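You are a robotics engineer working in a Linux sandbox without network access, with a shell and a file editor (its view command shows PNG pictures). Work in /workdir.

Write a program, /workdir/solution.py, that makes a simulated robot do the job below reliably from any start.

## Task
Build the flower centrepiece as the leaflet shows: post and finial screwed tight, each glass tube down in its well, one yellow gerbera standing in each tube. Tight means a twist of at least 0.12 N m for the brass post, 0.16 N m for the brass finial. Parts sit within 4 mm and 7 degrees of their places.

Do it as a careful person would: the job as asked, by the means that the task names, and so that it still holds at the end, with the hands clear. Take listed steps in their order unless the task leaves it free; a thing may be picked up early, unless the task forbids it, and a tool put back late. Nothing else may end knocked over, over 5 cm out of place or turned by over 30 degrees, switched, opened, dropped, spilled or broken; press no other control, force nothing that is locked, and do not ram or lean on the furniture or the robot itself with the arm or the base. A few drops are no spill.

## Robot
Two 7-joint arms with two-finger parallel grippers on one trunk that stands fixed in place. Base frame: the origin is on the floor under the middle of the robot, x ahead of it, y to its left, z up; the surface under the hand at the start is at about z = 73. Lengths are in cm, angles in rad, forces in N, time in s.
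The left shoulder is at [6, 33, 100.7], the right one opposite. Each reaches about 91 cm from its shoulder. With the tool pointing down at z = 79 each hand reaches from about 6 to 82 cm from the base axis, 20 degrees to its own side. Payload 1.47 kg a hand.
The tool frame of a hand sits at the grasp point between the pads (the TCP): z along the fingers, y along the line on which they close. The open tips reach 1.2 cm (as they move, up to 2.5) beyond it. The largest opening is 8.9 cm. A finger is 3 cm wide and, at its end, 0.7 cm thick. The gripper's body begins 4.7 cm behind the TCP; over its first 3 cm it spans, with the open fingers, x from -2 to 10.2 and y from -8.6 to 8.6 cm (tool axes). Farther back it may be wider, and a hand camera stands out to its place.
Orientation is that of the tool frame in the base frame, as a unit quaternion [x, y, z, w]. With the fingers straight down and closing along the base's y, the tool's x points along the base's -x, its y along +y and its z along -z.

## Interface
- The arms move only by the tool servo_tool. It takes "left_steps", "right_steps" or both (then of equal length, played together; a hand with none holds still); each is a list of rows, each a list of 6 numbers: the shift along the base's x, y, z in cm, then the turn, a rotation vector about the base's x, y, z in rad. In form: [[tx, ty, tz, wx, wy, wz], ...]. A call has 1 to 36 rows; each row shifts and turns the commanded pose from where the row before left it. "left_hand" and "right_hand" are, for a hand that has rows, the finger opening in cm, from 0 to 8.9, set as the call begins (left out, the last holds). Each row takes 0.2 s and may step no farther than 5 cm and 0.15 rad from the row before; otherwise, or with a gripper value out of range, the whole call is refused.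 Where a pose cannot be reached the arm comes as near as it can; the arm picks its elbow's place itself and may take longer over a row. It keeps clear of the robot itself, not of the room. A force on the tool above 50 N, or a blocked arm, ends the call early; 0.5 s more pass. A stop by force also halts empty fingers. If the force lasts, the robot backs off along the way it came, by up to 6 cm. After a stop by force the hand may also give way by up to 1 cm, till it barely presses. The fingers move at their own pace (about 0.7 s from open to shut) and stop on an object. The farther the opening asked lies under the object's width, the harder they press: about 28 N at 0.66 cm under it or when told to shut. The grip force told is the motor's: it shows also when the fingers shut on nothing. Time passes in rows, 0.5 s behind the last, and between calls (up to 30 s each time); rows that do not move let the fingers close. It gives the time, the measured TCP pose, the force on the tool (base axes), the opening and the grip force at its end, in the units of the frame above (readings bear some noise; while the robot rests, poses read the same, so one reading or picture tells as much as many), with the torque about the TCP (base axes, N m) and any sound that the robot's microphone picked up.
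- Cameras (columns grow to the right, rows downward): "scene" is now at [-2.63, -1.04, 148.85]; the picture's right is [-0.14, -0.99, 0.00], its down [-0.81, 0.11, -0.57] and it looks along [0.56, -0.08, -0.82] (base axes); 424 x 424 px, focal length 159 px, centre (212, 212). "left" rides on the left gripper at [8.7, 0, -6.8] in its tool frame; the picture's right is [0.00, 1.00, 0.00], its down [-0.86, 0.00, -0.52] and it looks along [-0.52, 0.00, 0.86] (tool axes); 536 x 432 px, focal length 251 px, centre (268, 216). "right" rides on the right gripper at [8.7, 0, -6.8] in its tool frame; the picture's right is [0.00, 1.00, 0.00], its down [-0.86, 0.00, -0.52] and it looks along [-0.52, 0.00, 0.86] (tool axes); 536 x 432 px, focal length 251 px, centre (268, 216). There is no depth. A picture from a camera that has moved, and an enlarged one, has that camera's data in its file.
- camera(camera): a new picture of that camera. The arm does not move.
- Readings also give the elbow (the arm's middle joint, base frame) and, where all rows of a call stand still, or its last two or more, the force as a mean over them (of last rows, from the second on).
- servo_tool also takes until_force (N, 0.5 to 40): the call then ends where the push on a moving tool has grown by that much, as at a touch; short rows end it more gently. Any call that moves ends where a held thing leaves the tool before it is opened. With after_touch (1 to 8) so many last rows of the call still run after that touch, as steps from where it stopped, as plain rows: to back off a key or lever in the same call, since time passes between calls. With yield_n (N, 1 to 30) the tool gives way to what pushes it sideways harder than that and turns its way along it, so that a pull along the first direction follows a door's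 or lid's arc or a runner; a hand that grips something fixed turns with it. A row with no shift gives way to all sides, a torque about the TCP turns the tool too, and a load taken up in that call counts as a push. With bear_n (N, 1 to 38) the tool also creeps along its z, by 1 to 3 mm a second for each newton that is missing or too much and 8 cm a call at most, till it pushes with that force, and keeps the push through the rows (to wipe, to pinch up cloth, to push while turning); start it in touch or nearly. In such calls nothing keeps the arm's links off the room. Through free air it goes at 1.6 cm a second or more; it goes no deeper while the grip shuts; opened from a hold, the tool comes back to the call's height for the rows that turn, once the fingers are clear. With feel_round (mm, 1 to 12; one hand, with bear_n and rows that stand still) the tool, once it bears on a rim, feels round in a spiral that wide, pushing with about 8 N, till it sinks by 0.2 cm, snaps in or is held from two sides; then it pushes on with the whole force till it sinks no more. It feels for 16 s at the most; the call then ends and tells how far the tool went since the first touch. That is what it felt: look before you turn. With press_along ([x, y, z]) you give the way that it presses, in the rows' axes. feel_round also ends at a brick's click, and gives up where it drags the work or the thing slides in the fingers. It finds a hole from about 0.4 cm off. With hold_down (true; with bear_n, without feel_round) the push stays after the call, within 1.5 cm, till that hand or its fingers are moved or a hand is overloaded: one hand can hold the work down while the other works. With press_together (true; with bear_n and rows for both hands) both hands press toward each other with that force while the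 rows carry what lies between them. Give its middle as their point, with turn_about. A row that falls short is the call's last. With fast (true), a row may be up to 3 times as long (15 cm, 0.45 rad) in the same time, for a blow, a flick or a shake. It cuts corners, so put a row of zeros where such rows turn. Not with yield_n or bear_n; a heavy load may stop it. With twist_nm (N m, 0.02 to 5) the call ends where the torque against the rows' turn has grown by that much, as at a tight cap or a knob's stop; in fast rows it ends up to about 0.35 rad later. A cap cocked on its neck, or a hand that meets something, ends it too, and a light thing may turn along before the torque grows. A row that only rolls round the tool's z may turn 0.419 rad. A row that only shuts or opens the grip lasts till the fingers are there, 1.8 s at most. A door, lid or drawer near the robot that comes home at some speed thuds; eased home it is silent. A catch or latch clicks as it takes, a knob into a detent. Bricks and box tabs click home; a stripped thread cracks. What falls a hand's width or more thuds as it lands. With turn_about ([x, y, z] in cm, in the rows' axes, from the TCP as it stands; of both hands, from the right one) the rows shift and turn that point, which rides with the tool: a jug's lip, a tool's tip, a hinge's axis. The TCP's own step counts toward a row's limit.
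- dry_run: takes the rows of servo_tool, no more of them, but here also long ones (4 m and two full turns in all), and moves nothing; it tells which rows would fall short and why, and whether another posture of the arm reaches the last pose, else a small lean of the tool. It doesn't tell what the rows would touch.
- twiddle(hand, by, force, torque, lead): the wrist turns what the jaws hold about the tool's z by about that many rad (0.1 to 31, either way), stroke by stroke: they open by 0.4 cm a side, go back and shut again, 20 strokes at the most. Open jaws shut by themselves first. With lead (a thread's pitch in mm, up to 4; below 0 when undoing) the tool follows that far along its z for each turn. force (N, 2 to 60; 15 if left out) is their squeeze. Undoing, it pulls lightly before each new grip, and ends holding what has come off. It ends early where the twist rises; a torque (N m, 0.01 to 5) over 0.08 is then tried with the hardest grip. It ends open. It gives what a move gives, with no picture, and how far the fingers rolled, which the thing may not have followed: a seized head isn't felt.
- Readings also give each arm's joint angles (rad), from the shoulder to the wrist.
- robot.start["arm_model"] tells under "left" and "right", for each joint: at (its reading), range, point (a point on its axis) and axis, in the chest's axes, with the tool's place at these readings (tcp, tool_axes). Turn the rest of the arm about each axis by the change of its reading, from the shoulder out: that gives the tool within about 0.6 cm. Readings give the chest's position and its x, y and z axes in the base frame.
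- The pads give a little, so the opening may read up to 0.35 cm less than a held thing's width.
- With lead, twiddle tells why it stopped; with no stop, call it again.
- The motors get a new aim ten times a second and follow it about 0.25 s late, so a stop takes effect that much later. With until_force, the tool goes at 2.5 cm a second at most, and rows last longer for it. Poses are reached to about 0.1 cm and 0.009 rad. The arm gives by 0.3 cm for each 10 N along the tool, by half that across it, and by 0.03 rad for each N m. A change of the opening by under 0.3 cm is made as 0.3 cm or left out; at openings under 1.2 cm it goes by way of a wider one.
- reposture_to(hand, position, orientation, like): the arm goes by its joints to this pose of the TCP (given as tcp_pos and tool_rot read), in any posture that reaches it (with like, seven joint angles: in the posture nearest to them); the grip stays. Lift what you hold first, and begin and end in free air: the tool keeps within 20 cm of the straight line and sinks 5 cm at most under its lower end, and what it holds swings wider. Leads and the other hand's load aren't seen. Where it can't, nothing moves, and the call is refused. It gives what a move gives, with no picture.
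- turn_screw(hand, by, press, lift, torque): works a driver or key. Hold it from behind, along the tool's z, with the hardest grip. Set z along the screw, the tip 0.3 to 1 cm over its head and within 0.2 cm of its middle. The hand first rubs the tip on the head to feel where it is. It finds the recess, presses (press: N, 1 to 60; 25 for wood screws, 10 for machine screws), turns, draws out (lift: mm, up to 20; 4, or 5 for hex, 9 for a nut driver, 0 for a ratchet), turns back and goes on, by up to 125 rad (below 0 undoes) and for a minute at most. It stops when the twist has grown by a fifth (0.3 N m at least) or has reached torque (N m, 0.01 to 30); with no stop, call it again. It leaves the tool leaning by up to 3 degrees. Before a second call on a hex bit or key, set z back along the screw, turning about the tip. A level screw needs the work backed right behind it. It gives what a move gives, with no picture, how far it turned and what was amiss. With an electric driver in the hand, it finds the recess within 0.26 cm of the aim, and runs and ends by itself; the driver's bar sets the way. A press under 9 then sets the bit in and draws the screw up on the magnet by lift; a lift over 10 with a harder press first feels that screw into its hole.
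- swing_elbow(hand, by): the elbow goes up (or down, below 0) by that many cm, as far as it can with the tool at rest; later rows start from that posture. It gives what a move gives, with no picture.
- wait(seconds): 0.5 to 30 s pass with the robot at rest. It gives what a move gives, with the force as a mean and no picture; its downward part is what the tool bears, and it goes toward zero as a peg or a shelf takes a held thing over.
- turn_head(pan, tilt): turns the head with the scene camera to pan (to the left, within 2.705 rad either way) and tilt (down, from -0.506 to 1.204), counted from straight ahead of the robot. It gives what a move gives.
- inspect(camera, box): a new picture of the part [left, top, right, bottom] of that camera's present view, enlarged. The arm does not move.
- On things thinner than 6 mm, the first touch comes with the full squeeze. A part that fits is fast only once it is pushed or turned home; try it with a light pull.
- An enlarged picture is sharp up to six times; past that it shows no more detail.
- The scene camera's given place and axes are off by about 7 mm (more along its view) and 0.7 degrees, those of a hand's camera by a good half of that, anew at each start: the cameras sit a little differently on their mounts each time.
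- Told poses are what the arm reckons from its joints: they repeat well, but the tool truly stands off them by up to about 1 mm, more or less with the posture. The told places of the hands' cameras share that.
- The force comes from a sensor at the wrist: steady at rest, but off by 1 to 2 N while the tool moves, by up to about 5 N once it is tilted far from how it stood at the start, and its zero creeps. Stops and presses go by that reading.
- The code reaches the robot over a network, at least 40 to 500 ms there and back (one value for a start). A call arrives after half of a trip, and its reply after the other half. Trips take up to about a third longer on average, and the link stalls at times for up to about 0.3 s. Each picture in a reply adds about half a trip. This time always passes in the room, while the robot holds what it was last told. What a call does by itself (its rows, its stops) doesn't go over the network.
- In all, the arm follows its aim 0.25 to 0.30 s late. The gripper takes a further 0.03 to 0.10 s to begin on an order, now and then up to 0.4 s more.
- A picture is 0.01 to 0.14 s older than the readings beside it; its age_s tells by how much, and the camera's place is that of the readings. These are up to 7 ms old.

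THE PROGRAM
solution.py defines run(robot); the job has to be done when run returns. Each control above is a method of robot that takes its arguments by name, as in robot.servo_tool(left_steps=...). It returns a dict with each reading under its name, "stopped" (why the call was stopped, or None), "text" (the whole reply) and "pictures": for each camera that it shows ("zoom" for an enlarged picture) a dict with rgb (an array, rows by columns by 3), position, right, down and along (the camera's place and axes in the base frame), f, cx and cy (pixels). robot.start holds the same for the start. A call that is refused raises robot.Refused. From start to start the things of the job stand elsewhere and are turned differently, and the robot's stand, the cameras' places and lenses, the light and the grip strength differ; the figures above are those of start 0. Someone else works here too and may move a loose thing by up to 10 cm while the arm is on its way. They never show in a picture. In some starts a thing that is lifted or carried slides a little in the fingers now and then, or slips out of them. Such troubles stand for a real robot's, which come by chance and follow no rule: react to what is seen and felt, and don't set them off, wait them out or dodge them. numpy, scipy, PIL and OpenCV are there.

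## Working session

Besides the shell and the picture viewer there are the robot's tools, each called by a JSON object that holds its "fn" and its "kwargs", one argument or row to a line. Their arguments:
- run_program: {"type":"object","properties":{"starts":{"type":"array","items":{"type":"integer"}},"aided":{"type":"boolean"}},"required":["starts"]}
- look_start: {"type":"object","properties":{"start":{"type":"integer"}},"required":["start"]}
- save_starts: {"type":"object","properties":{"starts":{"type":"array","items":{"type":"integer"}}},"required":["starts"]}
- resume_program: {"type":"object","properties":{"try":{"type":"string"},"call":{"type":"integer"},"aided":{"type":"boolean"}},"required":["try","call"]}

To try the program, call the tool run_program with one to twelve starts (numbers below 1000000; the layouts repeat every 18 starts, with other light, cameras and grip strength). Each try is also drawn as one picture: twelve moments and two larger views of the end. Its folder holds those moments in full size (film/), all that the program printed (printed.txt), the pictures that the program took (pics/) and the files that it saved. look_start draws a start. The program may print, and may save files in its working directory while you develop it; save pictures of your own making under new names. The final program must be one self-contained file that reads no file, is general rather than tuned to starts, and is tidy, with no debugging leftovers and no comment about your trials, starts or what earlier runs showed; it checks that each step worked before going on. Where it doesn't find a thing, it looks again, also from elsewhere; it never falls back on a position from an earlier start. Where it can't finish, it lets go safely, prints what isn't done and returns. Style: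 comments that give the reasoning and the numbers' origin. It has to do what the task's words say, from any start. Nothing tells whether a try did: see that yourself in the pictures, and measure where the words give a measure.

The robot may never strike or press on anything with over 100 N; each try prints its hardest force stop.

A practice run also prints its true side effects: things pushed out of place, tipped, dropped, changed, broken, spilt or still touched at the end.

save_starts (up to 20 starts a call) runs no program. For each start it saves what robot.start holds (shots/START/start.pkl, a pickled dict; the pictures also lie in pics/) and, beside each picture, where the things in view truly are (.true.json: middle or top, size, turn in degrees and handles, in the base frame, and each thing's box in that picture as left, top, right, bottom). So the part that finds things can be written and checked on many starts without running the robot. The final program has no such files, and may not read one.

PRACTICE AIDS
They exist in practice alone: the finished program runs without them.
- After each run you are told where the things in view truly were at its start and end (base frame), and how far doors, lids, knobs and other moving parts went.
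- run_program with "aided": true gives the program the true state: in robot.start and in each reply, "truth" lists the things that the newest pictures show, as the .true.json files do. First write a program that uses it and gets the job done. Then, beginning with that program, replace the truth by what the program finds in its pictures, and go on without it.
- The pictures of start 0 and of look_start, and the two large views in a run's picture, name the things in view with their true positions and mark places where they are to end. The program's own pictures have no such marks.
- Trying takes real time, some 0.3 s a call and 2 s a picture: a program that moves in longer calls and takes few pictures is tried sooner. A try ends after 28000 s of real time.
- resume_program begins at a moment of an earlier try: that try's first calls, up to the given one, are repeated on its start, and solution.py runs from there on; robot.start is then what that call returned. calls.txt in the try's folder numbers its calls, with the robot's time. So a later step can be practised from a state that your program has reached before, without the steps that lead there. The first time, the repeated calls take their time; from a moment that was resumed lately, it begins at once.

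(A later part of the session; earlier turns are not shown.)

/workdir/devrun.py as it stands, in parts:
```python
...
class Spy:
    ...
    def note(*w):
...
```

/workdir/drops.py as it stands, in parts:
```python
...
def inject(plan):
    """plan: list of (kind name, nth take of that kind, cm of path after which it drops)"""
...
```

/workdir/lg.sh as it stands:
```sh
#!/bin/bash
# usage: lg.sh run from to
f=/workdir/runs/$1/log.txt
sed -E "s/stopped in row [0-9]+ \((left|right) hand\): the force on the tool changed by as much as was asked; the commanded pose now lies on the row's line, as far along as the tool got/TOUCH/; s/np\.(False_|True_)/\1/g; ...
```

{"fn": "resume_program", "kwargs": {
  "try": "060_start88",
  "call": 727,
  "aided": true
}}

```text
start 88: the program ran to its end; ended at 2061 s after 377 calls; force stops 0; side effects: none; picture: runs/066_start88/film.png
truly, at the start (base frame, cm): marble foot middle [52.0, -13.7, 74.5], turned -9.0 degrees; five-ring tube holder middle [59.6, -41.3, 73.8], turned -7.0 degrees; glass flower tube middle [34.5, -2.9, 78.0], turned 128.0 degrees; glass flower tube middle [67.2, -7.1, 78.0], turned -9.0 degrees; glass flower tube middle [36.6, -41.8, 78.0], turned -24.0 degrees; glass flower tube middle [66.5, -17.5, 78.0], turned 24.0 degrees; glass flower tube middle [66.0, -26.9, 78.0], turned 38.0 degrees; yellow silk gerbera middle [43.2, 10.1, 75.9], turned -74.0 degrees; yellow silk gerbera middle [48.7, 16.1, 75.9], turned 106.0 degrees; yellow silk gerbera middle [54.2, 10.1, 75.9], turned -74.0 degrees; yellow silk gerbera middle [59.7, 16.1, 75.9], turned 106.0 degrees; yellow silk gerbera middle [65.2, 10.1, 75.9], turned -74.0 degrees; brass post middle [43.7, -46.8, 74.1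], turned -37.0 degrees; brass finial middle [33.8, -13.5, 74.4], turned 47.0 degrees; wooden tube stand middle [49.0, -27.8, 73.8], turned -90.0 degrees; wooden flower rest middle [54.2, 13.1, 74.6], turned -90.0 degrees
truly, at the end (base frame, cm): marble foot middle [51.9, -13.7, 74.5], turned -10.0 degrees; five-ring tube holder middle [52.6, -13.8, 81.1], turned -10.0 degrees; glass flower tube middle [47.8, -9.3, 79.0], turned 128.0 degrees; glass flower tube middle [54.8, -8.4, 79.0], turned 5.0 degrees; glass flower tube middle [46.6, -16.3, 79.0], turned -23.0 degrees; glass flower tube middle [57.9, -14.6, 79.0], turned 168.0 degrees; glass flower tube middle [52.9, -19.6, 79.0], turned -45.0 degrees; yellow silk gerbera middle [58.5, -14.7, 82.6], turned -65.0 degrees; yellow silk gerbera middle [55.1, -8.0, 82.6], turned -35.0 degrees; yellow silk gerbera middle [53.1, -20.1, 82.6], turned -39.0 degrees; yellow silk gerbera middle [47.8, -8.8, 82.5], turned -35.0 degrees; yellow silk gerbera middle [46.3, -16.8, 82.6], turned -18.0 degrees; brass post middle [51.9, -13.7, 78.9], turned 13.0 degrees; brass finial middle [51.9, -13.7, 83.3], turned -5.0 degrees; crank knob middle [37.5, 37.0, 74.7], turned -90.0 degrees; spinner crank middle [37.5, 46.9, 74.4], turned -90.0 degrees
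The centrepiece is built.
calls 1016 pictures 71 time 2060 cpu 62
```

```bash
cd /workdir; W=200 ./lg.sh 066_start88 | grep -v -E "tube in well [0-3]" | head -40
```

```text
#716 v23 tube in well 4 [-0.23 -0.09 0.62] [0.23 0.23] 
#720 v24 confirm [ 70.46 -26.75 74.3 ] False 0.5 
#730 v26 ends [ 69.3 -21.9 74.3] [-0.22 0.97 -0. ] [np.float32(0.36861372), np.float32(0.021064281)] TRUE [69.5, -22.0, 74.3] yaw -167.0 tilt 90 z [72.7, 75.8]
#730 v26 survey [('flower', ([54.2, 10.1, 75.9]), False), ('flower', ([48.8, 16.3, 75.8]), False), ('flower', ([43.2, 10. , 75.8]), False), ('flower', ([59.8, 16.3, 75.8]), False), ('flower', ([65.3, 
#730 v26 STEP tube 5 
#735 v27 see tube [ 68.08 -17.15 74.3 ] [ 0.25 -0.97 0. ] [0.69] TRUE [69.5, -22.0, 74.3] yaw -167.0 tilt 90 z [72.7, 75.8]
#738 v27 lay open right [(([ 60., -41., 74.]), 102), (([ 55., -41., 74.]), 101), (([ 58., -44., 74.]), 98), (([ 51., -41., 74.]), 100), (([ 53., -44., 74.]), 96), (([ 46., -41., 74.]), 99), (([ 49., -
#742 v28 see tube [ 68.08 -17.09 74.3 ] [ 0.25 -0.97 0. ] [0.65] TRUE [69.5, -22.0, 74.3] yaw -167.0 tilt 90 z [72.7, 75.8]
#742 v28 grip tube [2.5 1.4 0. 0. 0. 4.6 0. ] 
#747 v29 see tube [ 68.25 -17.08 74.29] [ 0.23 -0.97 0. ] [0.71] TRUE [69.5, -22.0, 74.3] yaw -167.0 tilt 90 z [72.7, 75.8]
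#751 v29 gripped 2.52 [ 0.04 -0.01 -0.02] [0. 0.3 0.3] 
#755 v29 set down [-0.05 0.1 0.06] [0.2 0.3 0.6] est [ 59.56 -40.7 74.36] TRUE [59.6, -40.8, 74.3] yaw 11.0 tilt 90 z [72.7, 75.8]
#762 v30 see tube [ 60.52 -45.62 74.3 ] [-0.2 0.98 -0. ] [0.79] TRUE [59.6, -40.8, 74.3] yaw 11.0 tilt 90 z [72.7, 75.8]
#762 v30 grip tube [ 6.5 2.29 180. 35. 0. 4.6 0. ] 
#767 v31 see tube [ 60.54 -45.61 74.3 ] [-0.2 0.98 0. ] [0.71] TRUE [59.6, -40.8, 74.3] yaw 11.0 tilt 90 z [72.7, 75.8]
#772 v31 gripped 2.56 [-0.02 0.01 -0.02] [1.1 0.6 0.1] 
#776 v31 set down [ 0.05 -0.01 -0.04] [-0.7 0.3 -1. ] est [ 48.85 -42.6 77.95] TRUE [48.8, -42.6, 78.0] yaw 169.0 tilt 0 z [73.0, 83.0]
#782 v32 see tube [ 48.67 -42.61 72.92] [-0. -0. 1.] [0.98 0.85] TRUE [48.8, -42.6, 78.0] yaw 169.0 tilt 0 z [73.0, 83.0]
#782 v32 grip tube [7.6 2.45 0. 0. 0. 4.6 0. ] 
#786 v33 see tube [ 48.67 -42.62 72.99] [-0. -0. 1.] [0.96 1. ] TRUE [48.8, -42.6, 78.0] yaw 169.0 tilt 0 z [73.0, 83.0]
#793 v33 gripped 2.56 [ 0.04 -0.01 -0. ] [0.2 0.4 0.3] 
#797 v34 foot [ 51.92 -13.69 73. ] 62.7 -0.17711230042106552 [0.61 0.38 0.58 0.26 0.65 0.75 0.62 0.25 0.03 0.74 0.85] TRUE [51.9, -13.7, 74.5] yaw -10.0 tilt 0 z [73.0, 76.1]
#803 v34 seat True [-0.01 -0. -0.04] [0.2 0.2 0.4] est [ 57.83 -14.65 78.96] TRUE [57.9, -14.7, 79.0] yaw 169.0 tilt 1 z [74.0, 84.0]
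#807 v35 tube in well 4 [-0.08 0.04 -0.02] [0.73 0.83] 
#807 v35 STEP flower 1 
#810 v36 foot [ 51.9 -13.86 73. ] 62.7 -0.20226541375092733 [0.67 0.17 0.23 0.6 0.25 0.83 0.62 0.73 0.73 0.69 0.75] TRUE [51.9, -13.7, 74.5] yaw -10.0 tilt 0 z [73.0, 76.1]
#813 v37 see flower [54.25 18.3 75.85] [ 0. -1. 0.] [0.98 0.85] TRUE [54.2, 10.1, 75.9] yaw -74.0 tilt 90 z [73.0, 78.7]
#813 v37 grip flower [12.1 1.6 0. -8.91 0. 2.6 0. ] 
#817 v38 see flower [54.29 18.1 75.92] [ 0. -1. 0.02] [0.92 0.81] TRUE [54.2, 10.1, 75.9] yaw -74.0 tilt 90 z [73.0, 78.7]
#822 v38 gripped 0.61 [0.04 0.03 0.05] [-1. 0.4 0.4] 
#827 v39 stem [-0.18 0.37 -0.01] [[0.96 0.81]] est [ 52.83 -19.79 94.87] TRUE [53.0, -20.0, 94.6] yaw -39.0 tilt 1 z [86.4, 102.9]
#830 v39 plant [-0. -0.02 0.07] [ 51.3 -18.5 86.9 -40. 80.6 0. ] [-0.1 -0.3 0.2] est [ 52.8 -19.81 82.62] TRUE [52.8, -19.8, 82.6] yaw -39.0 tilt 0 z [74.4, 90.8]
#839 v41 lean 3.0 [ -0.06 -0.26 -62.95] [ 53.04 -20.36 82.54] [0.96 0.89 0.96 0.62] TRUE [53.1, -20.1, 82.6] yaw -39.0 tilt 4 z [74.2, 90.9]
#844 v42 head [1.] (1.2,-6.2 t4)
#844 v42 STEP flower 2 
#846 v43 foot [ 51.89 -13.87 73. ] 62.7 -0.222474866686271 [0.73 0.17 0.21 0.58 0.29 0.71 0.58 0.77 0.71 0.67 0.35] TRUE [51.9, -13.7, 74.5] yaw -10.0 tilt 0 z [73.0, 76.1]
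#850 v44 see flower [43.25 18.37 75.75] [ 0. -1. 0.] [0.96 0.85] TRUE [43.2, 10.1, 75.9] yaw -75.0 tilt 90 z [73.0, 78.7]
#850 v44 grip flower [ 11.9 1.6 0. -17.78 0. 2.6 0. ] 
#855 v45 see flower [43.27 18.3 75.8 ] [ 0. -1. 0.01] [0.88 0.79] TRUE [43.2, 10.1, 75.9] yaw -75.0 tilt 90 z [73.0, 78.7]
#859 v45 gripped 0.61 [ 0.01 0.02 -0.08] [-0.7 0.6 0.2] 
```

```bash
cd /workdir; cat sm.sh; cat >> drops.py <<'E'
def random_plan(kinds,n):
    def hook(job,spy,note):
        rng=np.random.default_rng(int(spy.start['left_tcp_pos'][0]*1000)+int(spy.start['pictures']['left']['f']*100))
        plan=[]
        for k in rng.choice(kinds,n,replace=False):
            k=k.rstrip('2')
            i={'post':rng.integers(1,3),'holder':1,'finial':1,'tube':rng.integers(1,6),'flower':rng.integers(1,6)}[k]
            plan.append((k,int(i),float(rng.choice([rng.uniform(2,10),rng.uniform(8,35)]))))
        note('PLAN',plan)
        inject(plan)(job,spy,note)
    return hook
E
cat > solution.py <<'E'
import sys; sys.path.insert(0,'/workdir')
import devrun, drops
def run(robot): devrun.run(robot, drops.random_plan(['post','holder','finial','tube','tube2','flower'],3), attempts=3)
E
```

```text
#!/bin/bash
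# usage: sm.sh RUNPREFIX : one summary per try
for d in /workdir/runs/$1*/; do echo "== $d $(tail -n1 $d/printed.txt)"; grep -E "PRINT|^END|Error|out of reach" $d/log.txt | sed -E 's/stopped in row [0-9]+ //; s/; the commanded pose.*//; s/ y-?[0-9]+ t/ t/3g; s/ger r[0-9.]+ z82.[56] t/g/g; s/tub r(5.9|6.0|6.1) z79.0 t[01];/T/g' | cut -c1-${W:-220}; done
```

{"fn": "run_program", "kwargs": {
  "starts": [106,107,108,109,110,111,112,113,114,115,116,117],
  "aided": true
}}

```text
start 106: the program ran to its end; ended at 1888 s after 1009 calls; force stops 0; side effects: none; picture: runs/067_start106/film.png
truly, at the start (base frame, cm): marble foot middle [52.0, -13.7, 74.5], turned -9.0 degrees; five-ring tube holder middle [59.6, -41.3, 73.8], turned -7.0 degrees; glass flower tube middle [34.5, -2.9, 78.0], turned 128.0 degrees; glass flower tube middle [67.2, -7.1, 78.0], turned -9.0 degrees; glass flower tube middle [36.6, -41.8, 78.0], turned -24.0 degrees; glass flower tube middle [66.5, -17.5, 78.0], turned 24.0 degrees; glass flower tube middle [66.0, -26.9, 78.0], turned 38.0 degrees; yellow silk gerbera middle [43.2, 10.1, 75.9], turned -74.0 degrees; yellow silk gerbera middle [48.7, 16.1, 75.9], turned 106.0 degrees; yellow silk gerbera middle [54.2, 10.1, 75.9], turned -74.0 degrees; yellow silk gerbera middle [59.7, 16.1, 75.9], turned 106.0 degrees; yellow silk gerbera middle [65.2, 10.1, 75.9], turned -74.0 degrees; brass post middle [43.7, -46.8, 74.1], turned -37.0 degrees; brass finial middle [33.8, -13.5, 74.4], turned 47.0 degrees; wooden flower rest middle [54.2, 13.1, 74.6], turned -90.0 degrees; wooden tube stand middle [49.0, -27.8, 73.8], turned -90.0 degrees
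truly, at the end (base frame, cm): marble foot middle [51.9, -13.6, 74.5], turned -10.0 degrees; five-ring tube holder middle [52.5, -13.7, 81.1], turned -9.0 degrees; glass flower tube middle [52.8, -19.6, 79.0], turned 133.0 degrees; glass flower tube middle [47.8, -9.4, 79.0], turned -10.0 degrees; glass flower tube middle [57.9, -14.6, 79.0], turned -20.0 degrees; glass flower tube middle [54.8, -8.3, 79.0], turned 39.0 degrees; glass flower tube middle [46.6, -16.3, 79.0], turned 38.0 degrees; yellow silk gerbera middle [52.7, -20.2, 82.6], turned -46.0 degrees; yellow silk gerbera middle [46.2, -16.7, 82.6], turned -40.0 degrees; yellow silk gerbera middle [58.4, -14.4, 82.6], turned -56.0 degrees; yellow silk gerbera middle [47.8, -8.8, 82.6], turned -36.0 degrees; yellow silk gerbera middle [55.0, -7.7, 82.6], turned -30.0 degrees; brass post middle [51.9, -13.6, 78.9], turned -82.0 degrees; brass finial middle [51.9, -13.6, 83.3], turned 9.0 degrees; crank knob middle [37.5, 37.0, 74.7], turned -90.0 degrees; spinner crank middle [37.5, 46.9, 74.4], turned -90.0 degrees
Setback: the holder slipped out of the fingers.
Setback: the tube slipped out of the fingers.
Setback: the flower slipped out of the fingers.
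The centrepiece is built.
calls 1007 pictures 177 time 1887 cpu 126

start 107: the program ran to its end; ended at 1517 s after 882 calls; force stops 0; side effects: none; picture: runs/067_start107/film.png
truly, at the start (base frame, cm): marble foot middle [60.1, -14.0, 74.5], turned 10.0 degrees; five-ring tube holder middle [60.0, -44.4, 73.8], turned 133.0 degrees; glass flower tube middle [45.6, -14.8, 78.0], turned 134.0 degrees; glass flower tube middle [44.1, -7.7, 78.0], turned 134.0 degrees; glass flower tube middle [42.8, -38.1, 78.0], turned 67.0 degrees; glass flower tube middle [74.0, -5.6, 78.0], turned 86.0 degrees; glass flower tube middle [74.2, -37.7, 78.0], turned 137.0 degrees; yellow silk gerbera middle [43.9, 9.9, 75.9], turned -72.0 degrees; yellow silk gerbera middle [49.1, 16.1, 75.9], turned 108.0 degrees; yellow silk gerbera middle [54.9, 10.4, 75.9], turned -72.0 degrees; yellow silk gerbera middle [60.1, 16.6, 75.9], turned 108.0 degrees; yellow silk gerbera middle [65.9, 11.0, 75.9], turned -72.0 degrees; brass post middle [41.1, -20.2, 74.1], turned -170.0 degrees; brass finial middle [40.4, -30.2, 74.4], turned 134.0 degrees; wooden flower rest middle [54.7, 13.4, 74.6], turned -87.0 degrees; wooden tube stand middle [59.0, -27.8, 73.8], turned -90.0 degrees
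truly, at the end (base frame, cm): marble foot middle [60.1, -14.1, 74.5], turned 9.0 degrees; five-ring tube holder middle [59.6, -13.7, 81.1], turned 153.0 degrees; glass flower tube middle [66.0, -13.0, 79.0], turned 135.0 degrees; glass flower tube middle [54.8, -11.4, 79.0], turned 134.0 degrees; glass flower tube middle [62.8, -19.4, 79.0], turned 52.0 degrees; glass flower tube middle [61.1, -8.1, 79.0], turned 71.0 degrees; glass flower tube middle [55.9, -18.3, 79.0], turned 137.0 degrees; yellow silk gerbera middle [55.4, -18.6, 82.6], turned -40.0 degrees; yellow silk gerbera middle [54.2, -11.5, 82.6], turned -35.0 degrees; yellow silk gerbera middle [63.0, -19.9, 82.6], turned -26.0 degrees; yellow silk gerbera middle [61.2, -7.5, 82.6], turned -29.0 degrees; yellow silk gerbera middle [66.6, -13.2, 82.6], turned -55.0 degrees; brass finial middle [60.1, -14.1, 83.3], turned 113.0 degrees; crank knob middle [47.5, 37.0, 74.7], turned -90.0 degrees; spinner crank middle [47.5, 46.9, 74.4], turned -90.0 degrees; brake button middle [46.5, 56.0, 74.2], turned -90.0 degrees
Setback: the post slipped out of the fingers.
The centrepiece is built.
calls 880 pictures 143 time 1516 cpu 117

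start 108: the program ran to its end; ended at 1839 s after 1048 calls; force stops 0; side effects: none; picture: runs/067_start108/film.png
truly, at the start (base frame, cm): marble foot middle [49.5, -6.4, 74.5], turned 6.0 degrees; five-ring tube holder middle [61.9, -39.1, 73.8], turned -151.0 degrees; glass flower tube middle [42.0, -30.4, 78.0], turned -15.0 degrees; glass flower tube middle [36.4, -14.8, 78.0], turned -39.0 degrees; glass flower tube middle [33.1, -2.3, 78.0], turned 4.0 degrees; glass flower tube middle [33.2, -28.6, 78.0], turned -178.0 degrees; glass flower tube middle [62.5, -8.7, 78.0], turned 22.0 degrees; yellow silk gerbera middle [42.8, 19.8, 75.9], turned -86.0 degrees; yellow silk gerbera middle [49.4, 24.5, 75.9], turned 94.0 degrees; yellow silk gerbera middle [53.6, 17.5, 75.9], turned -86.0 degrees; yellow silk gerbera middle [60.1, 22.3, 75.9], turned 94.0 degrees; yellow silk gerbera middle [64.3, 15.3, 75.9], turned -86.0 degrees; brass post middle [41.1, -38.1, 74.1], turned -136.0 degrees; brass finial middle [32.7, -39.3, 74.4], turned 166.0 degrees; wooden tube stand middle [49.0, -22.8, 73.8], turned -90.0 degrees; wooden flower rest middle [54.2, 20.5, 74.6], turned -102.0 degrees
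truly, at the end (base frame, cm): marble foot middle [49.6, -6.4, 74.5], turned 5.0 degrees; five-ring tube holder middle [49.1, -6.8, 81.1], turned -139.0 degrees; glass flower tube middle [45.1, -10.4, 79.0], turned -15.0 degrees; glass flower tube middle [50.9, -0.5, 79.0], turned -9.0 degrees; glass flower tube middle [44.4, -3.4, 79.0], turned 5.0 degrees; glass flower tube middle [52.0, -11.9, 79.0], turned 156.0 degrees; glass flower tube middle [55.6, -5.9, 79.0], turned 22.0 degrees; yellow silk gerbera middle [44.5, -10.5, 82.6], turned -65.0 degrees; yellow silk gerbera middle [44.3, -2.8, 82.6], turned -13.0 degrees; yellow silk gerbera middle [52.0, -12.5, 82.6], turned -5.0 degrees; yellow silk gerbera middle [51.4, -0.1, 82.6], turned -57.0 degrees; yellow silk gerbera middle [56.2, -5.8, 82.6], turned -65.0 degrees; brass post middle [49.6, -6.4, 78.9], turned -21.0 degrees; brass finial middle [49.6, -6.4, 83.3], turned 89.0 degrees; crank knob middle [37.5, 42.0, 74.7], turned -90.0 degrees; spinner crank middle [37.5, 51.9, 74.4], turned -90.0 degrees
Setback: the holder slipped out of the fingers.
Setback: the finial slipped out of the fingers.
Setback: the flower slipped out of the fingers.
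The centrepiece is built.
calls 1046 pictures 189 time 1839 cpu 148

start 109: the program ran to its end; ended at 2283 s after 1256 calls; force stops 0; side effects: none; picture: runs/067_start109/film.png
truly, at the start (base frame, cm): marble foot middle [46.1, -7.5, 74.5], turned -19.0 degrees; five-ring tube holder middle [57.1, -43.8, 73.8], turned -171.0 degrees; glass flower tube middle [68.0, -23.3, 74.3], turned -80.0 degrees; glass flower tube middle [32.8, 7.7, 78.0], turned -150.0 degrees; glass flower tube middle [59.7, -9.1, 78.0], turned 179.0 degrees; glass flower tube middle [35.2, -34.2, 78.0], turned -126.0 degrees; glass flower tube middle [68.4, -10.6, 78.0], turned -103.0 degrees; yellow silk gerbera middle [45.5, 14.0, 75.9], turned -69.0 degrees; yellow silk gerbera middle [50.4, 20.4, 75.9], turned 111.0 degrees; yellow silk gerbera middle [56.5, 15.1, 75.9], turned -69.0 degrees; yellow silk gerbera middle [61.4, 21.5, 75.9], turned 111.0 degrees; yellow silk gerbera middle [67.4, 16.1, 75.9], turned -69.0 degrees; brass post middle [34.7, -39.0, 74.1], turned 175.0 degrees; brass finial middle [44.9, -34.4, 74.4], turned 103.0 degrees; wooden flower rest middle [56.2, 18.0, 74.6], turned -84.0 degrees; wooden tube stand middle [48.2, -24.1, 73.8], turned -86.0 degrees
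truly, at the end (base frame, cm): marble foot middle [46.1, -7.5, 74.5], turned -19.0 degrees; five-ring tube holder middle [45.5, -7.7, 81.1], turned -164.0 degrees; glass flower tube middle [51.8, -9.5, 79.0], turned 168.0 degrees; glass flower tube middle [42.6, -2.5, 79.0], turned -165.0 degrees; glass flower tube middle [49.7, -2.7, 79.0], turned -170.0 degrees; glass flower tube middle [46.0, -13.5, 79.0], turned -126.0 degrees; glass flower tube middle [40.3, -9.3, 79.0], turned -107.0 degrees; yellow silk gerbera middle [52.4, -9.6, 82.6], turned -61.0 degrees; yellow silk gerbera middle [39.8, -9.5, 82.6], turned -37.0 degrees; yellow silk gerbera middle [45.7, -14.0, 82.6], turned -35.0 degrees; yellow silk gerbera middle [42.8, -2.0, 82.6], turned -30.0 degrees; yellow silk gerbera middle [50.3, -2.4, 82.6], turned -75.0 degrees; brass post middle [46.1, -7.5, 78.9], turned -8.0 degrees; brass finial middle [46.1, -7.5, 83.3], turned 71.0 degrees; crank knob middle [37.5, 42.0, 74.7], turned -90.0 degrees; spinner crank middle [37.5, 51.9, 74.4], turned -90.0 degrees
Setback: the holder slipped out of the fingers.
Setback: the tube slipped out of the fingers.
Setback: the tube slipped out of the fingers.
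Setback: the tube slipped out of the fingers.
The centrepiece is built.
calls 1254 pictures 229 time 2282 cpu 195

start 110: the program ran to its end; ended at 1912 s after 1012 calls; force stops 0; side effects: none; picture: runs/067_start110/film.png
truly, at the start (base frame, cm): marble foot middle [59.4, -22.2, 74.5], turned -2.0 degrees; five-ring tube holder middle [63.7, -51.5, 73.8], turned 2.0 degrees; glass flower tube middle [45.3, -21.0, 78.0], turned -86.0 degrees; glass flower tube middle [51.5, -50.4, 78.0], turned -110.0 degrees; glass flower tube middle [72.2, -39.6, 78.0], turned -71.0 degrees; glass flower tube middle [44.7, -54.2, 78.0], turned -43.0 degrees; glass flower tube middle [51.1, -56.3, 78.0], turned 137.0 degrees; yellow silk gerbera middle [44.4, -1.7, 75.9], turned -60.0 degrees; yellow silk gerbera middle [48.2, 5.4, 75.9], turned 120.0 degrees; yellow silk gerbera middle [55.1, 1.0, 75.9], turned -60.0 degrees; yellow silk gerbera middle [58.9, 8.2, 75.9], turned 120.0 degrees; yellow silk gerbera middle [65.7, 3.8, 75.9], turned -60.0 degrees; brass post middle [34.1, -37.1, 74.1], turned 137.0 degrees; brass finial middle [49.9, -44.3, 74.4], turned 60.0 degrees; wooden flower rest middle [54.3, 3.9, 74.6], turned -75.0 degrees; wooden tube stand middle [54.0, -37.8, 73.8], turned -90.0 degrees
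truly, at the end (base frame, cm): marble foot middle [59.4, -22.3, 74.5], turned -3.0 degrees; five-ring tube holder middle [59.9, -22.3, 81.1], turned -4.0 degrees; glass flower tube middle [61.4, -16.7, 79.0], turned -85.0 degrees; glass flower tube middle [54.3, -25.5, 79.0], turned -65.0 degrees; glass flower tube middle [54.7, -18.5, 79.0], turned -74.0 degrees; glass flower tube middle [65.3, -22.7, 79.0], turned -44.0 degrees; glass flower tube middle [61.0, -28.2, 79.0], turned 104.0 degrees; yellow silk gerbera middle [65.9, -22.4, 82.6], turned -36.0 degrees; yellow silk gerbera middle [61.9, -16.4, 82.6], turned -39.0 degrees; yellow silk gerbera middle [60.8, -28.7, 82.6], turned -4.0 degrees; yellow silk gerbera middle [54.1, -18.5, 82.6], turned -40.0 degrees; yellow silk gerbera middle [53.8, -25.7, 82.5], turned -60.0 degrees; brass post middle [59.4, -22.3, 78.9], turned -46.0 degrees; brass finial middle [59.4, -22.3, 83.3], turned -54.0 degrees; brake button middle [41.5, 46.0, 74.2], turned -90.0 degrees; spinner crank middle [42.5, 36.9, 74.4], turned -90.0 degrees
Setback: the post slipped out of the fingers.
Setback: the tube slipped out of the fingers.
Setback: the tube slipped out of the fingers.
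The centrepiece is built.
calls 1010 pictures 185 time 1911 cpu 146

start 111: the program ran to its end; ended at 1669 s after 998 calls; force stops 0; side effects: none; picture: runs/067_start111/film.png
truly, at the start (base frame, cm): marble foot middle [50.3, -12.3, 74.5], turned 1.0 degrees; five-ring tube holder middle [58.5, -41.3, 73.8], turned 111.0 degrees; glass flower tube middle [33.6, -18.9, 78.0], turned 64.0 degrees; glass flower tube middle [64.0, -20.4, 78.0], turned 2.0 degrees; glass flower tube middle [32.8, -11.6, 78.0], turned 35.0 degrees; glass flower tube middle [43.4, -48.0, 78.0], turned 150.0 degrees; glass flower tube middle [66.5, -13.7, 78.0], turned 97.0 degrees; yellow silk gerbera middle [35.6, 10.6, 75.9], turned -80.0 degrees; yellow silk gerbera middle [41.6, 16.0, 75.9], turned 100.0 degrees; yellow silk gerbera middle [46.5, 9.6, 75.9], turned -80.0 degrees; yellow silk gerbera middle [52.5, 15.0, 75.9], turned 100.0 degrees; yellow silk gerbera middle [57.5, 8.6, 75.9], turned -80.0 degrees; brass post middle [37.7, -3.9, 74.1], turned -50.0 degrees; brass finial middle [38.6, -35.0, 74.4], turned 39.0 degrees; wooden tube stand middle [49.0, -27.8, 73.8], turned -90.0 degrees; wooden flower rest middle [46.8, 12.5, 74.6], turned -95.0 degrees
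truly, at the end (base frame, cm): marble foot middle [50.3, -12.4, 74.5], turned 0.0 degrees; five-ring tube holder middle [49.8, -12.7, 81.1], turned -144.0 degrees; glass flower tube middle [45.5, -15.8, 79.0], turned 66.0 degrees; glass flower tube middle [56.3, -12.3, 79.0], turned 3.0 degrees; glass flower tube middle [45.5, -8.9, 79.0], turned 37.0 degrees; glass flower tube middle [52.2, -18.0, 79.0], turned 120.0 degrees; glass flower tube middle [52.2, -6.7, 79.0], turned 128.0 degrees; yellow silk gerbera middle [44.9, -16.2, 82.6], turned -41.0 degrees; yellow silk gerbera middle [44.9, -8.9, 82.6], turned -49.0 degrees; yellow silk gerbera middle [56.9, -12.1, 82.6], turned -50.0 degrees; yellow silk gerbera middle [52.2, -6.1, 82.6], turned -29.0 degrees; yellow silk gerbera middle [52.0, -18.6, 82.6], turned -35.0 degrees; brass post middle [50.3, -12.4, 78.9], turned -1.0 degrees; brass finial middle [50.3, -12.4, 83.3], turned 3.0 degrees; crank knob middle [37.5, 37.0, 74.7], turned -90.0 degrees; spinner crank middle [37.5, 46.9, 74.4], turned -90.0 degrees
Setback: the holder slipped out of the fingers.
Setback: the tube slipped out of the fingers.
Setback: the tube slipped out of the fingers.
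The centrepiece is built.
calls 996 pictures 182 time 1668 cpu 138

start 112: the program ran to its end; ended at 1034 s after 621 calls; force stops 0; side effects: none; picture: runs/067_start112/film.png
truly, at the start (base frame, cm): marble foot middle [48.4, -12.7, 74.5], turned -7.0 degrees; five-ring tube holder middle [53.0, -47.0, 73.8], turned 177.0 degrees; glass flower tube middle [34.5, -41.2, 78.0], turned 87.0 degrees; glass flower tube middle [35.3, -5.3, 78.0], turned -81.0 degrees; glass flower tube middle [33.9, -19.8, 78.0], turned -137.0 degrees; glass flower tube middle [69.9, -46.3, 78.0], turned 21.0 degrees; glass flower tube middle [61.3, -8.3, 78.0], turned 72.0 degrees; yellow silk gerbera middle [34.4, 10.0, 75.9], turned -70.0 degrees; yellow silk gerbera middle [39.4, 16.4, 75.9], turned 110.0 degrees; yellow silk gerbera middle [45.3, 10.9, 75.9], turned -70.0 degrees; yellow silk gerbera middle [50.4, 17.2, 75.9], turned 110.0 degrees; yellow silk gerbera middle [56.3, 11.7, 75.9], turned -70.0 degrees; brass post middle [42.0, -43.6, 74.1], turned 98.0 degrees; brass finial middle [35.9, -34.7, 74.4], turned 145.0 degrees; wooden flower rest middle [45.1, 13.8, 74.6], turned -86.0 degrees; wooden tube stand middle [49.0, -27.8, 73.8], turned -90.0 degrees
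truly, at the end (base frame, cm): marble foot middle [48.4, -12.8, 74.5], turned -7.0 degrees; five-ring tube holder middle [50.5, -29.7, 75.4], turned -161.0 degrees; glass flower tube middle [34.5, -41.2, 78.0], turned 87.0 degrees; glass flower tube middle [35.3, -5.3, 78.0], turned -81.0 degrees; glass flower tube middle [33.9, -19.8, 78.0], turned -137.0 degrees; glass flower tube middle [69.9, -46.3, 78.0], turned 21.0 degrees; glass flower tube middle [61.3, -8.3, 78.0], turned 72.0 degrees; yellow silk gerbera middle [34.4, 10.0, 75.9], turned -70.0 degrees; yellow silk gerbera middle [39.4, 16.4, 75.9], turned 110.0 degrees; yellow silk gerbera middle [45.3, 10.9, 75.9], turned -70.0 degrees; yellow silk gerbera middle [50.4, 17.2, 75.9], turned 110.0 degrees; yellow silk gerbera middle [56.3, 11.7, 75.9], turned -70.0 degrees; brass post middle [48.4, -12.8, 78.9], turned 37.0 degrees; brass finial middle [35.9, -34.7, 74.4], turned 145.0 degrees; crank knob middle [37.5, 37.0, 74.7], turned -90.0 degrees; spinner crank middle [37.5, 46.9, 74.4], turned -90.0 degrees
Setback: the post slipped out of the fingers.
Setback: the holder slipped out of the fingers.
Setback: there is no room to take the holder.
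Setback: there is no room to take the holder.
Not done: holder on the post, finial on the post, finial tight, tube 1, tube 2, tube 3, tube 4, tube 5, flower 1, flower 2, flower 3, flower 4, flower 5, last look.
calls 619 pictures 130 time 1034 cpu 183

start 113: the program ran to its end; ended at 2072 s after 1185 calls; force stops 0; side effects: none; picture: runs/067_start113/film.png
truly, at the start (base frame, cm): marble foot middle [54.7, -6.8, 74.5], turned -95.0 degrees; five-ring tube holder middle [63.0, -36.9, 73.8], turned 80.0 degrees; glass flower tube middle [35.4, -39.4, 78.0], turned -115.0 degrees; glass flower tube middle [69.1, -12.6, 78.0], turned 140.0 degrees; glass flower tube middle [49.5, -30.8, 78.0], turned 22.0 degrees; glass flower tube middle [71.6, -19.1, 78.0], turned -109.0 degrees; glass flower tube middle [69.6, 1.9, 78.0], turned 82.0 degrees; yellow silk gerbera middle [44.1, 17.1, 75.9], turned -74.0 degrees; yellow silk gerbera middle [49.5, 23.1, 75.9], turned 106.0 degrees; yellow silk gerbera middle [55.1, 17.2, 75.9], turned -74.0 degrees; yellow silk gerbera middle [60.5, 23.2, 75.9], turned 106.0 degrees; yellow silk gerbera middle [66.1, 17.2, 75.9], turned -74.0 degrees; brass post middle [41.2, -32.4, 74.1], turned -38.0 degrees; brass finial middle [43.4, -41.7, 74.4], turned 56.0 degrees; wooden tube stand middle [54.0, -22.8, 73.8], turned -90.0 degrees; wooden flower rest middle [55.0, 20.1, 74.6], turned -90.0 degrees
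truly, at the end (base frame, cm): marble foot middle [54.7, -6.8, 74.5], turned -96.0 degrees; five-ring tube holder middle [55.1, -6.3, 81.1], turned 48.0 degrees; glass flower tube middle [60.1, -9.2, 79.0], turned -111.0 degrees; glass flower tube middle [58.8, -2.3, 79.0], turned 139.0 degrees; glass flower tube middle [54.0, -12.7, 79.0], turned 18.0 degrees; glass flower tube middle [48.8, -7.9, 79.0], turned -107.0 degrees; glass flower tube middle [51.7, -1.5, 79.0], turned 71.0 degrees; yellow silk gerbera middle [54.1, -13.2, 82.6], turned -61.0 degrees; yellow silk gerbera middle [48.5, -8.4, 82.6], turned -51.0 degrees; yellow silk gerbera middle [60.7, -9.0, 82.6], turned -106.0 degrees; yellow silk gerbera middle [51.6, -0.9, 82.6], turned -15.0 degrees; yellow silk gerbera middle [59.2, -2.2, 82.5], turned -18.0 degrees; brass post middle [54.7, -6.8, 78.9], turned -22.0 degrees; brass finial middle [54.7, -6.8, 83.3], turned 24.0 degrees; crank knob middle [42.5, 42.0, 74.7], turned -90.0 degrees; spinner crank middle [42.5, 51.9, 74.4], turned -90.0 degrees
Setback: the holder slipped out of the fingers.
Setback: the tube slipped out of the fingers.
Setback: the flower slipped out of the fingers.
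Setback: the stem is not to be seen under the left hand.
Not done: a flower upright (it leans by 8 degrees).
calls 1183 pictures 211 time 2072 cpu 154

start 114: the program ran to its end; ended at 2015 s after 1032 calls; force stops 0; side effects: none; picture: runs/067_start114/film.png
truly, at the start (base frame, cm): marble foot middle [50.4, -9.0, 74.5], turned -8.0 degrees; five-ring tube holder middle [64.6, -36.6, 73.8], turned 166.0 degrees; glass flower tube middle [51.0, -34.3, 78.0], turned -80.0 degrees; glass flower tube middle [33.8, -39.0, 78.0], turned -178.0 degrees; glass flower tube middle [34.1, -0.8, 78.0], turned 141.0 degrees; glass flower tube middle [31.8, -28.7, 78.0], turned -107.0 degrees; glass flower tube middle [37.0, -16.3, 78.0], turned 123.0 degrees; yellow silk gerbera middle [35.3, 16.0, 75.9], turned -68.0 degrees; yellow silk gerbera middle [40.1, 22.6, 75.9], turned 112.0 degrees; yellow silk gerbera middle [46.2, 17.3, 75.9], turned -68.0 degrees; yellow silk gerbera middle [51.0, 23.9, 75.9], turned 112.0 degrees; yellow silk gerbera middle [57.2, 18.6, 75.9], turned -68.0 degrees; brass post middle [40.9, -44.6, 74.1], turned 119.0 degrees; brass finial middle [39.2, -35.9, 74.4], turned -91.0 degrees; wooden tube stand middle [49.0, -22.8, 73.8], turned -90.0 degrees; wooden flower rest middle [45.9, 20.3, 74.6], turned -83.0 degrees
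truly, at the end (base frame, cm): marble foot middle [50.4, -9.1, 74.5], turned -8.0 degrees; five-ring tube holder middle [50.0, -8.6, 81.1], turned 136.0 degrees; glass flower tube middle [45.1, -11.8, 79.0], turned -81.0 degrees; glass flower tube middle [56.3, -9.9, 79.0], turned -178.0 degrees; glass flower tube middle [46.0, -4.8, 79.0], turned 134.0 degrees; glass flower tube middle [51.4, -15.0, 79.0], turned -108.0 degrees; glass flower tube middle [53.0, -3.7, 79.0], turned 157.0 degrees; yellow silk gerbera middle [53.2, -3.1, 82.6], turned -30.0 degrees; yellow silk gerbera middle [45.5, -4.9, 82.6], turned -45.0 degrees; yellow silk gerbera middle [56.9, -9.6, 82.6], turned -61.0 degrees; yellow silk gerbera middle [44.8, -12.3, 82.6], turned -36.0 degrees; yellow silk gerbera middle [51.6, -15.5, 82.6], turned -36.0 degrees; brass post middle [50.4, -9.1, 78.9], turned -139.0 degrees; brass finial middle [50.4, -9.1, 83.3], turned 132.0 degrees; crank knob middle [37.5, 42.0, 74.7], turned -90.0 degrees; spinner crank middle [37.5, 51.9, 74.4], turned -90.0 degrees
Setback: the holder slipped out of the fingers.
Setback: the tube slipped out of the fingers.
Setback: the flower slipped out of the fingers.
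The centrepiece is built.
calls 1030 pictures 186 time 2014 cpu 137

start 115: the program ran to its end; ended at 829 s after 521 calls; force stops 0; side effects: none; picture: runs/067_start115/film.png
truly, at the start (base frame, cm): marble foot middle [55.7, -22.4, 74.5], turned 7.0 degrees; five-ring tube holder middle [68.9, -53.8, 73.8], turned -3.0 degrees; glass flower tube middle [38.9, -19.8, 78.0], turned -11.0 degrees; glass flower tube middle [42.3, -54.7, 78.0], turned -106.0 degrees; glass flower tube middle [57.7, -43.1, 78.5], turned -75.0 degrees; glass flower tube middle [40.2, -30.5, 78.0], turned 16.0 degrees; glass flower tube middle [69.3, -30.0, 78.0], turned 41.0 degrees; yellow silk gerbera middle [46.8, 1.8, 75.9], turned -81.0 degrees; yellow silk gerbera middle [53.0, 7.0, 75.9], turned 99.0 degrees; yellow silk gerbera middle [57.7, 0.4, 75.9], turned -81.0 degrees; yellow silk gerbera middle [63.9, 5.7, 75.9], turned 99.0 degrees; yellow silk gerbera middle [68.6, -0.9, 75.9], turned -81.0 degrees; brass post middle [52.8, -54.0, 74.1], turned -165.0 degrees; brass finial middle [35.9, -43.2, 74.4], turned -30.0 degrees; wooden flower rest middle [58.1, 3.4, 74.6], turned -97.0 degrees; wooden tube stand middle [54.7, -40.7, 73.8], turned -95.0 degrees
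truly, at the end (base frame, cm): marble foot middle [55.6, -22.4, 74.5], turned 7.0 degrees; five-ring tube holder middle [64.3, -42.8, 75.5], turned 6.0 degrees; glass flower tube middle [38.9, -19.8, 78.0], turned -11.0 degrees; glass flower tube middle [42.3, -54.7, 78.0], turned -106.0 degrees; glass flower tube middle [48.8, -57.1, 78.0], turned -75.0 degrees; glass flower tube middle [40.2, -30.5, 78.0], turned 16.0 degrees; glass flower tube middle [46.9, -48.9, 78.0], turned 50.0 degrees; yellow silk gerbera middle [46.8, 1.8, 75.9], turned -81.0 degrees; yellow silk gerbera middle [53.0, 7.0, 75.9], turned 99.0 degrees; yellow silk gerbera middle [57.7, 0.4, 75.9], turned -81.0 degrees; yellow silk gerbera middle [63.9, 5.7, 75.9], turned 99.0 degrees; yellow silk gerbera middle [68.6, -0.9, 75.9], turned -81.0 degrees; brass post middle [55.6, -22.4, 78.9], turned -143.0 degrees; brass finial middle [35.9, -43.2, 74.4], turned -30.0 degrees; brake button middle [41.5, 46.0, 74.2], turned -90.0 degrees; spinner crank middle [42.5, 36.9, 74.4], turned -90.0 degrees
Setback: the holder slipped out of the fingers.
Setback: the tube slipped out of the fingers.
Setback: there is no room to take the holder.
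Not done: holder on the post, finial on the post, finial tight, tube 1, tube 2, tube 3, tube 4, tube 5, flower 1, flower 2, flower 3, flower 4, flower 5, last look.
calls 519 pictures 99 time 828 cpu 120

start 116: the program ran to its end; ended at 1759 s after 972 calls; force stops 0; side effects: none; picture: runs/067_start116/film.png
truly, at the start (base frame, cm): marble foot middle [58.4, -15.7, 74.5], turned -1.0 degrees; five-ring tube holder middle [66.8, -46.0, 73.8], turned 172.0 degrees; glass flower tube middle [35.6, -52.0, 78.0], turned -133.0 degrees; glass flower tube middle [37.3, -41.7, 78.0], turned -35.0 degrees; glass flower tube middle [51.1, -43.2, 78.0], turned -9.0 degrees; glass flower tube middle [70.9, -11.7, 78.0], turned -166.0 degrees; glass flower tube middle [41.6, -19.9, 78.0], turned -53.0 degrees; yellow silk gerbera middle [43.1, 1.6, 75.9], turned -67.0 degrees; yellow silk gerbera middle [47.8, 8.2, 75.9], turned 113.0 degrees; yellow silk gerbera middle [54.0, 3.0, 75.9], turned -67.0 degrees; yellow silk gerbera middle [58.7, 9.6, 75.9], turned 113.0 degrees; yellow silk gerbera middle [64.9, 4.4, 75.9], turned -67.0 degrees; brass post middle [33.7, -36.8, 74.1], turned 176.0 degrees; brass finial middle [42.8, -45.2, 74.4], turned 174.0 degrees; wooden flower rest middle [53.7, 6.0, 74.6], turned -83.0 degrees; wooden tube stand middle [54.0, -32.8, 73.8], turned -90.0 degrees
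truly, at the end (base frame, cm): marble foot middle [58.5, -15.6, 74.5], turned -2.0 degrees; five-ring tube holder middle [58.1, -15.3, 81.1], turned 142.0 degrees; glass flower tube middle [60.2, -21.3, 79.0], turned -163.0 degrees; glass flower tube middle [53.5, -19.1, 79.0], turned -35.0 degrees; glass flower tube middle [53.7, -11.9, 79.0], turned -11.0 degrees; glass flower tube middle [64.5, -15.8, 79.0], turned -166.0 degrees; glass flower tube middle [60.5, -9.9, 79.0], turned -23.0 degrees; yellow silk gerbera middle [53.0, -19.3, 82.5], turned -39.0 degrees; yellow silk gerbera middle [53.7, -11.3, 82.6], turned -35.0 degrees; yellow silk gerbera middle [60.3, -21.9, 82.6], turned -15.0 degrees; yellow silk gerbera middle [60.7, -9.4, 82.6], turned -30.0 degrees; yellow silk gerbera middle [65.1, -15.7, 82.6], turned -79.0 degrees; brass post middle [58.5, -15.6, 78.9], turned -36.0 degrees; brass finial middle [58.5, -15.6, 83.3], turned -170.0 degrees; crank knob middle [42.5, 32.0, 74.7], turned -90.0 degrees; spinner crank middle [42.5, 41.9, 74.4], turned -90.0 degrees
Setback: the post slipped out of the fingers.
Setback: the finial slipped out of the fingers.
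The centrepiece is built.
calls 970 pictures 162 time 1758 cpu 131

start 117: the program ran to its end; ended at 2158 s after 1269 calls; force stops 0; side effects: none; picture: runs/067_start117/film.png
truly, at the start (base frame, cm): marble foot middle [52.4, -12.6, 74.5], turned 94.0 degrees; five-ring tube holder middle [48.6, -51.9, 73.8], turned -136.0 degrees; glass flower tube middle [32.3, -34.8, 78.0], turned -95.0 degrees; glass flower tube middle [31.3, -28.3, 78.0], turned -19.0 degrees; glass flower tube middle [65.0, -19.2, 78.0], turned 127.0 degrees; glass flower tube middle [36.0, -4.2, 78.0], turned 47.0 degrees; glass flower tube middle [49.4, -32.3, 78.0], turned -3.0 degrees; yellow silk gerbera middle [39.1, 14.0, 75.9], turned -87.0 degrees; yellow silk gerbera middle [45.7, 18.6, 75.9], turned 93.0 degrees; yellow silk gerbera middle [49.8, 11.6, 75.9], turned -87.0 degrees; yellow silk gerbera middle [56.5, 16.3, 75.9], turned 93.0 degrees; yellow silk gerbera middle [60.6, 9.3, 75.9], turned -87.0 degrees; brass post middle [45.0, -38.3, 74.1], turned 167.0 degrees; brass finial middle [35.2, -18.9, 74.4], turned 159.0 degrees; wooden flower rest middle [50.5, 14.5, 74.6], turned -102.0 degrees; centrepiece leaflet middle [80.8, -6.9, 86.3], turned -94.0 degrees
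truly, at the end (base frame, cm): marble foot middle [52.4, -12.6, 74.5], turned 94.0 degrees; five-ring tube holder middle [52.1, -13.0, 81.1], turned -122.0 degrees; glass flower tube middle [28.5, -40.8, 74.3], turned -24.0 degrees; glass flower tube middle [46.6, -11.1, 79.0], turned 24.0 degrees; glass flower tube middle [57.9, -10.3, 79.0], turned 127.0 degrees; glass flower tube middle [52.0, -6.6, 79.0], turned 47.0 degrees; glass flower tube middle [52.1, -28.0, 75.0], turned 6.0 degrees; yellow silk gerbera middle [39.1, 14.0, 75.9], turned -87.0 degrees; yellow silk gerbera middle [45.7, 18.6, 75.9], turned 93.0 degrees; yellow silk gerbera middle [49.8, 11.6, 75.9], turned -87.0 degrees; yellow silk gerbera middle [56.5, 16.3, 75.9], turned 93.0 degrees; yellow silk gerbera middle [60.6, 9.3, 75.9], turned -87.0 degrees; brass post middle [52.4, -12.6, 78.9], turned 117.0 degrees; brass finial middle [52.4, -12.6, 83.3], turned 121.0 degrees; crank knob middle [37.5, 37.0, 74.7], turned -90.0 degrees; spinner crank middle [37.5, 46.9, 74.4], turned -90.0 degrees
Setback: the post slipped out of the fingers.
Setback: the holder slipped out of the fingers.
Setback: the finial slipped out of the fingers.
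Setback: there is no room to take the finial.
Setback: the tube slipped out of the fingers.
Setback: the tube slipped out of the fingers.
Setback: there is no room to take the tube.
Setback: there is no room to take the tube.
Not done: tube 4, tube 5, flower 1, flower 2, flower 3, flower 4, flower 5, last look.
calls 1267 pictures 268 time 2158 cpu 321
```

```bash
cd /workdir; ls; wc -l src/*; ls runs | tail -20
```

```text
__pycache__
adopt.py
build.py
c0.npy
cal
devlib.py
devrun.py
devsol.py
drops.py
dump.py
e1.py
e2.py
e3.py
e4.py
e5.py
e6.py
e7.py
e8.py
f1.txt
f2.txt
fake.py
final.py
final_v1.py
kin.py
leanx.py
lg.sh
main.py
main_old.py
meas.py
mkscene.py
mont.py
off.py
pics
plantx.py
rect.py
runs
safe1.py
scenes
shots
showshots.py
sm.sh
solution.py
src
src_bak1
src_bak2
start0
sub.py
sv.py
t1.py
t10.py
t11.py
t12.py
t13.py
t14.py
t15.py
t16.py
t2.py
t20.py
t21.py
t22.py
t23.py
t24.py
t25.py
t26.py
t27.py
t28.py
t29.py
t3.py
t30.py
t31.py
t32.py
t33.py
t34.py
t4.py
t5.py
t6.py
t7.py
t8.py
t9.py
tq.py
twx.py
view
   165 src/p0_head.py
   226 src/p1_arm.py
   183 src/p2_view.py
    99 src/p3_fit.py
   244 src/p4_things.py
   312 src/p5_find.py
   298 src/p6_scene.py
   458 src/p7_worker.py
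   409 src/p8_job.py
  2394 total
060_start95
061_start87
061_start88
062_start87
063_start87
064_start87
065_start88
066_start88
067_start106
067_start107
067_start108
067_start109
067_start110
067_start111
067_start112
067_start113
067_start114
067_start115
067_start116
067_start117
```

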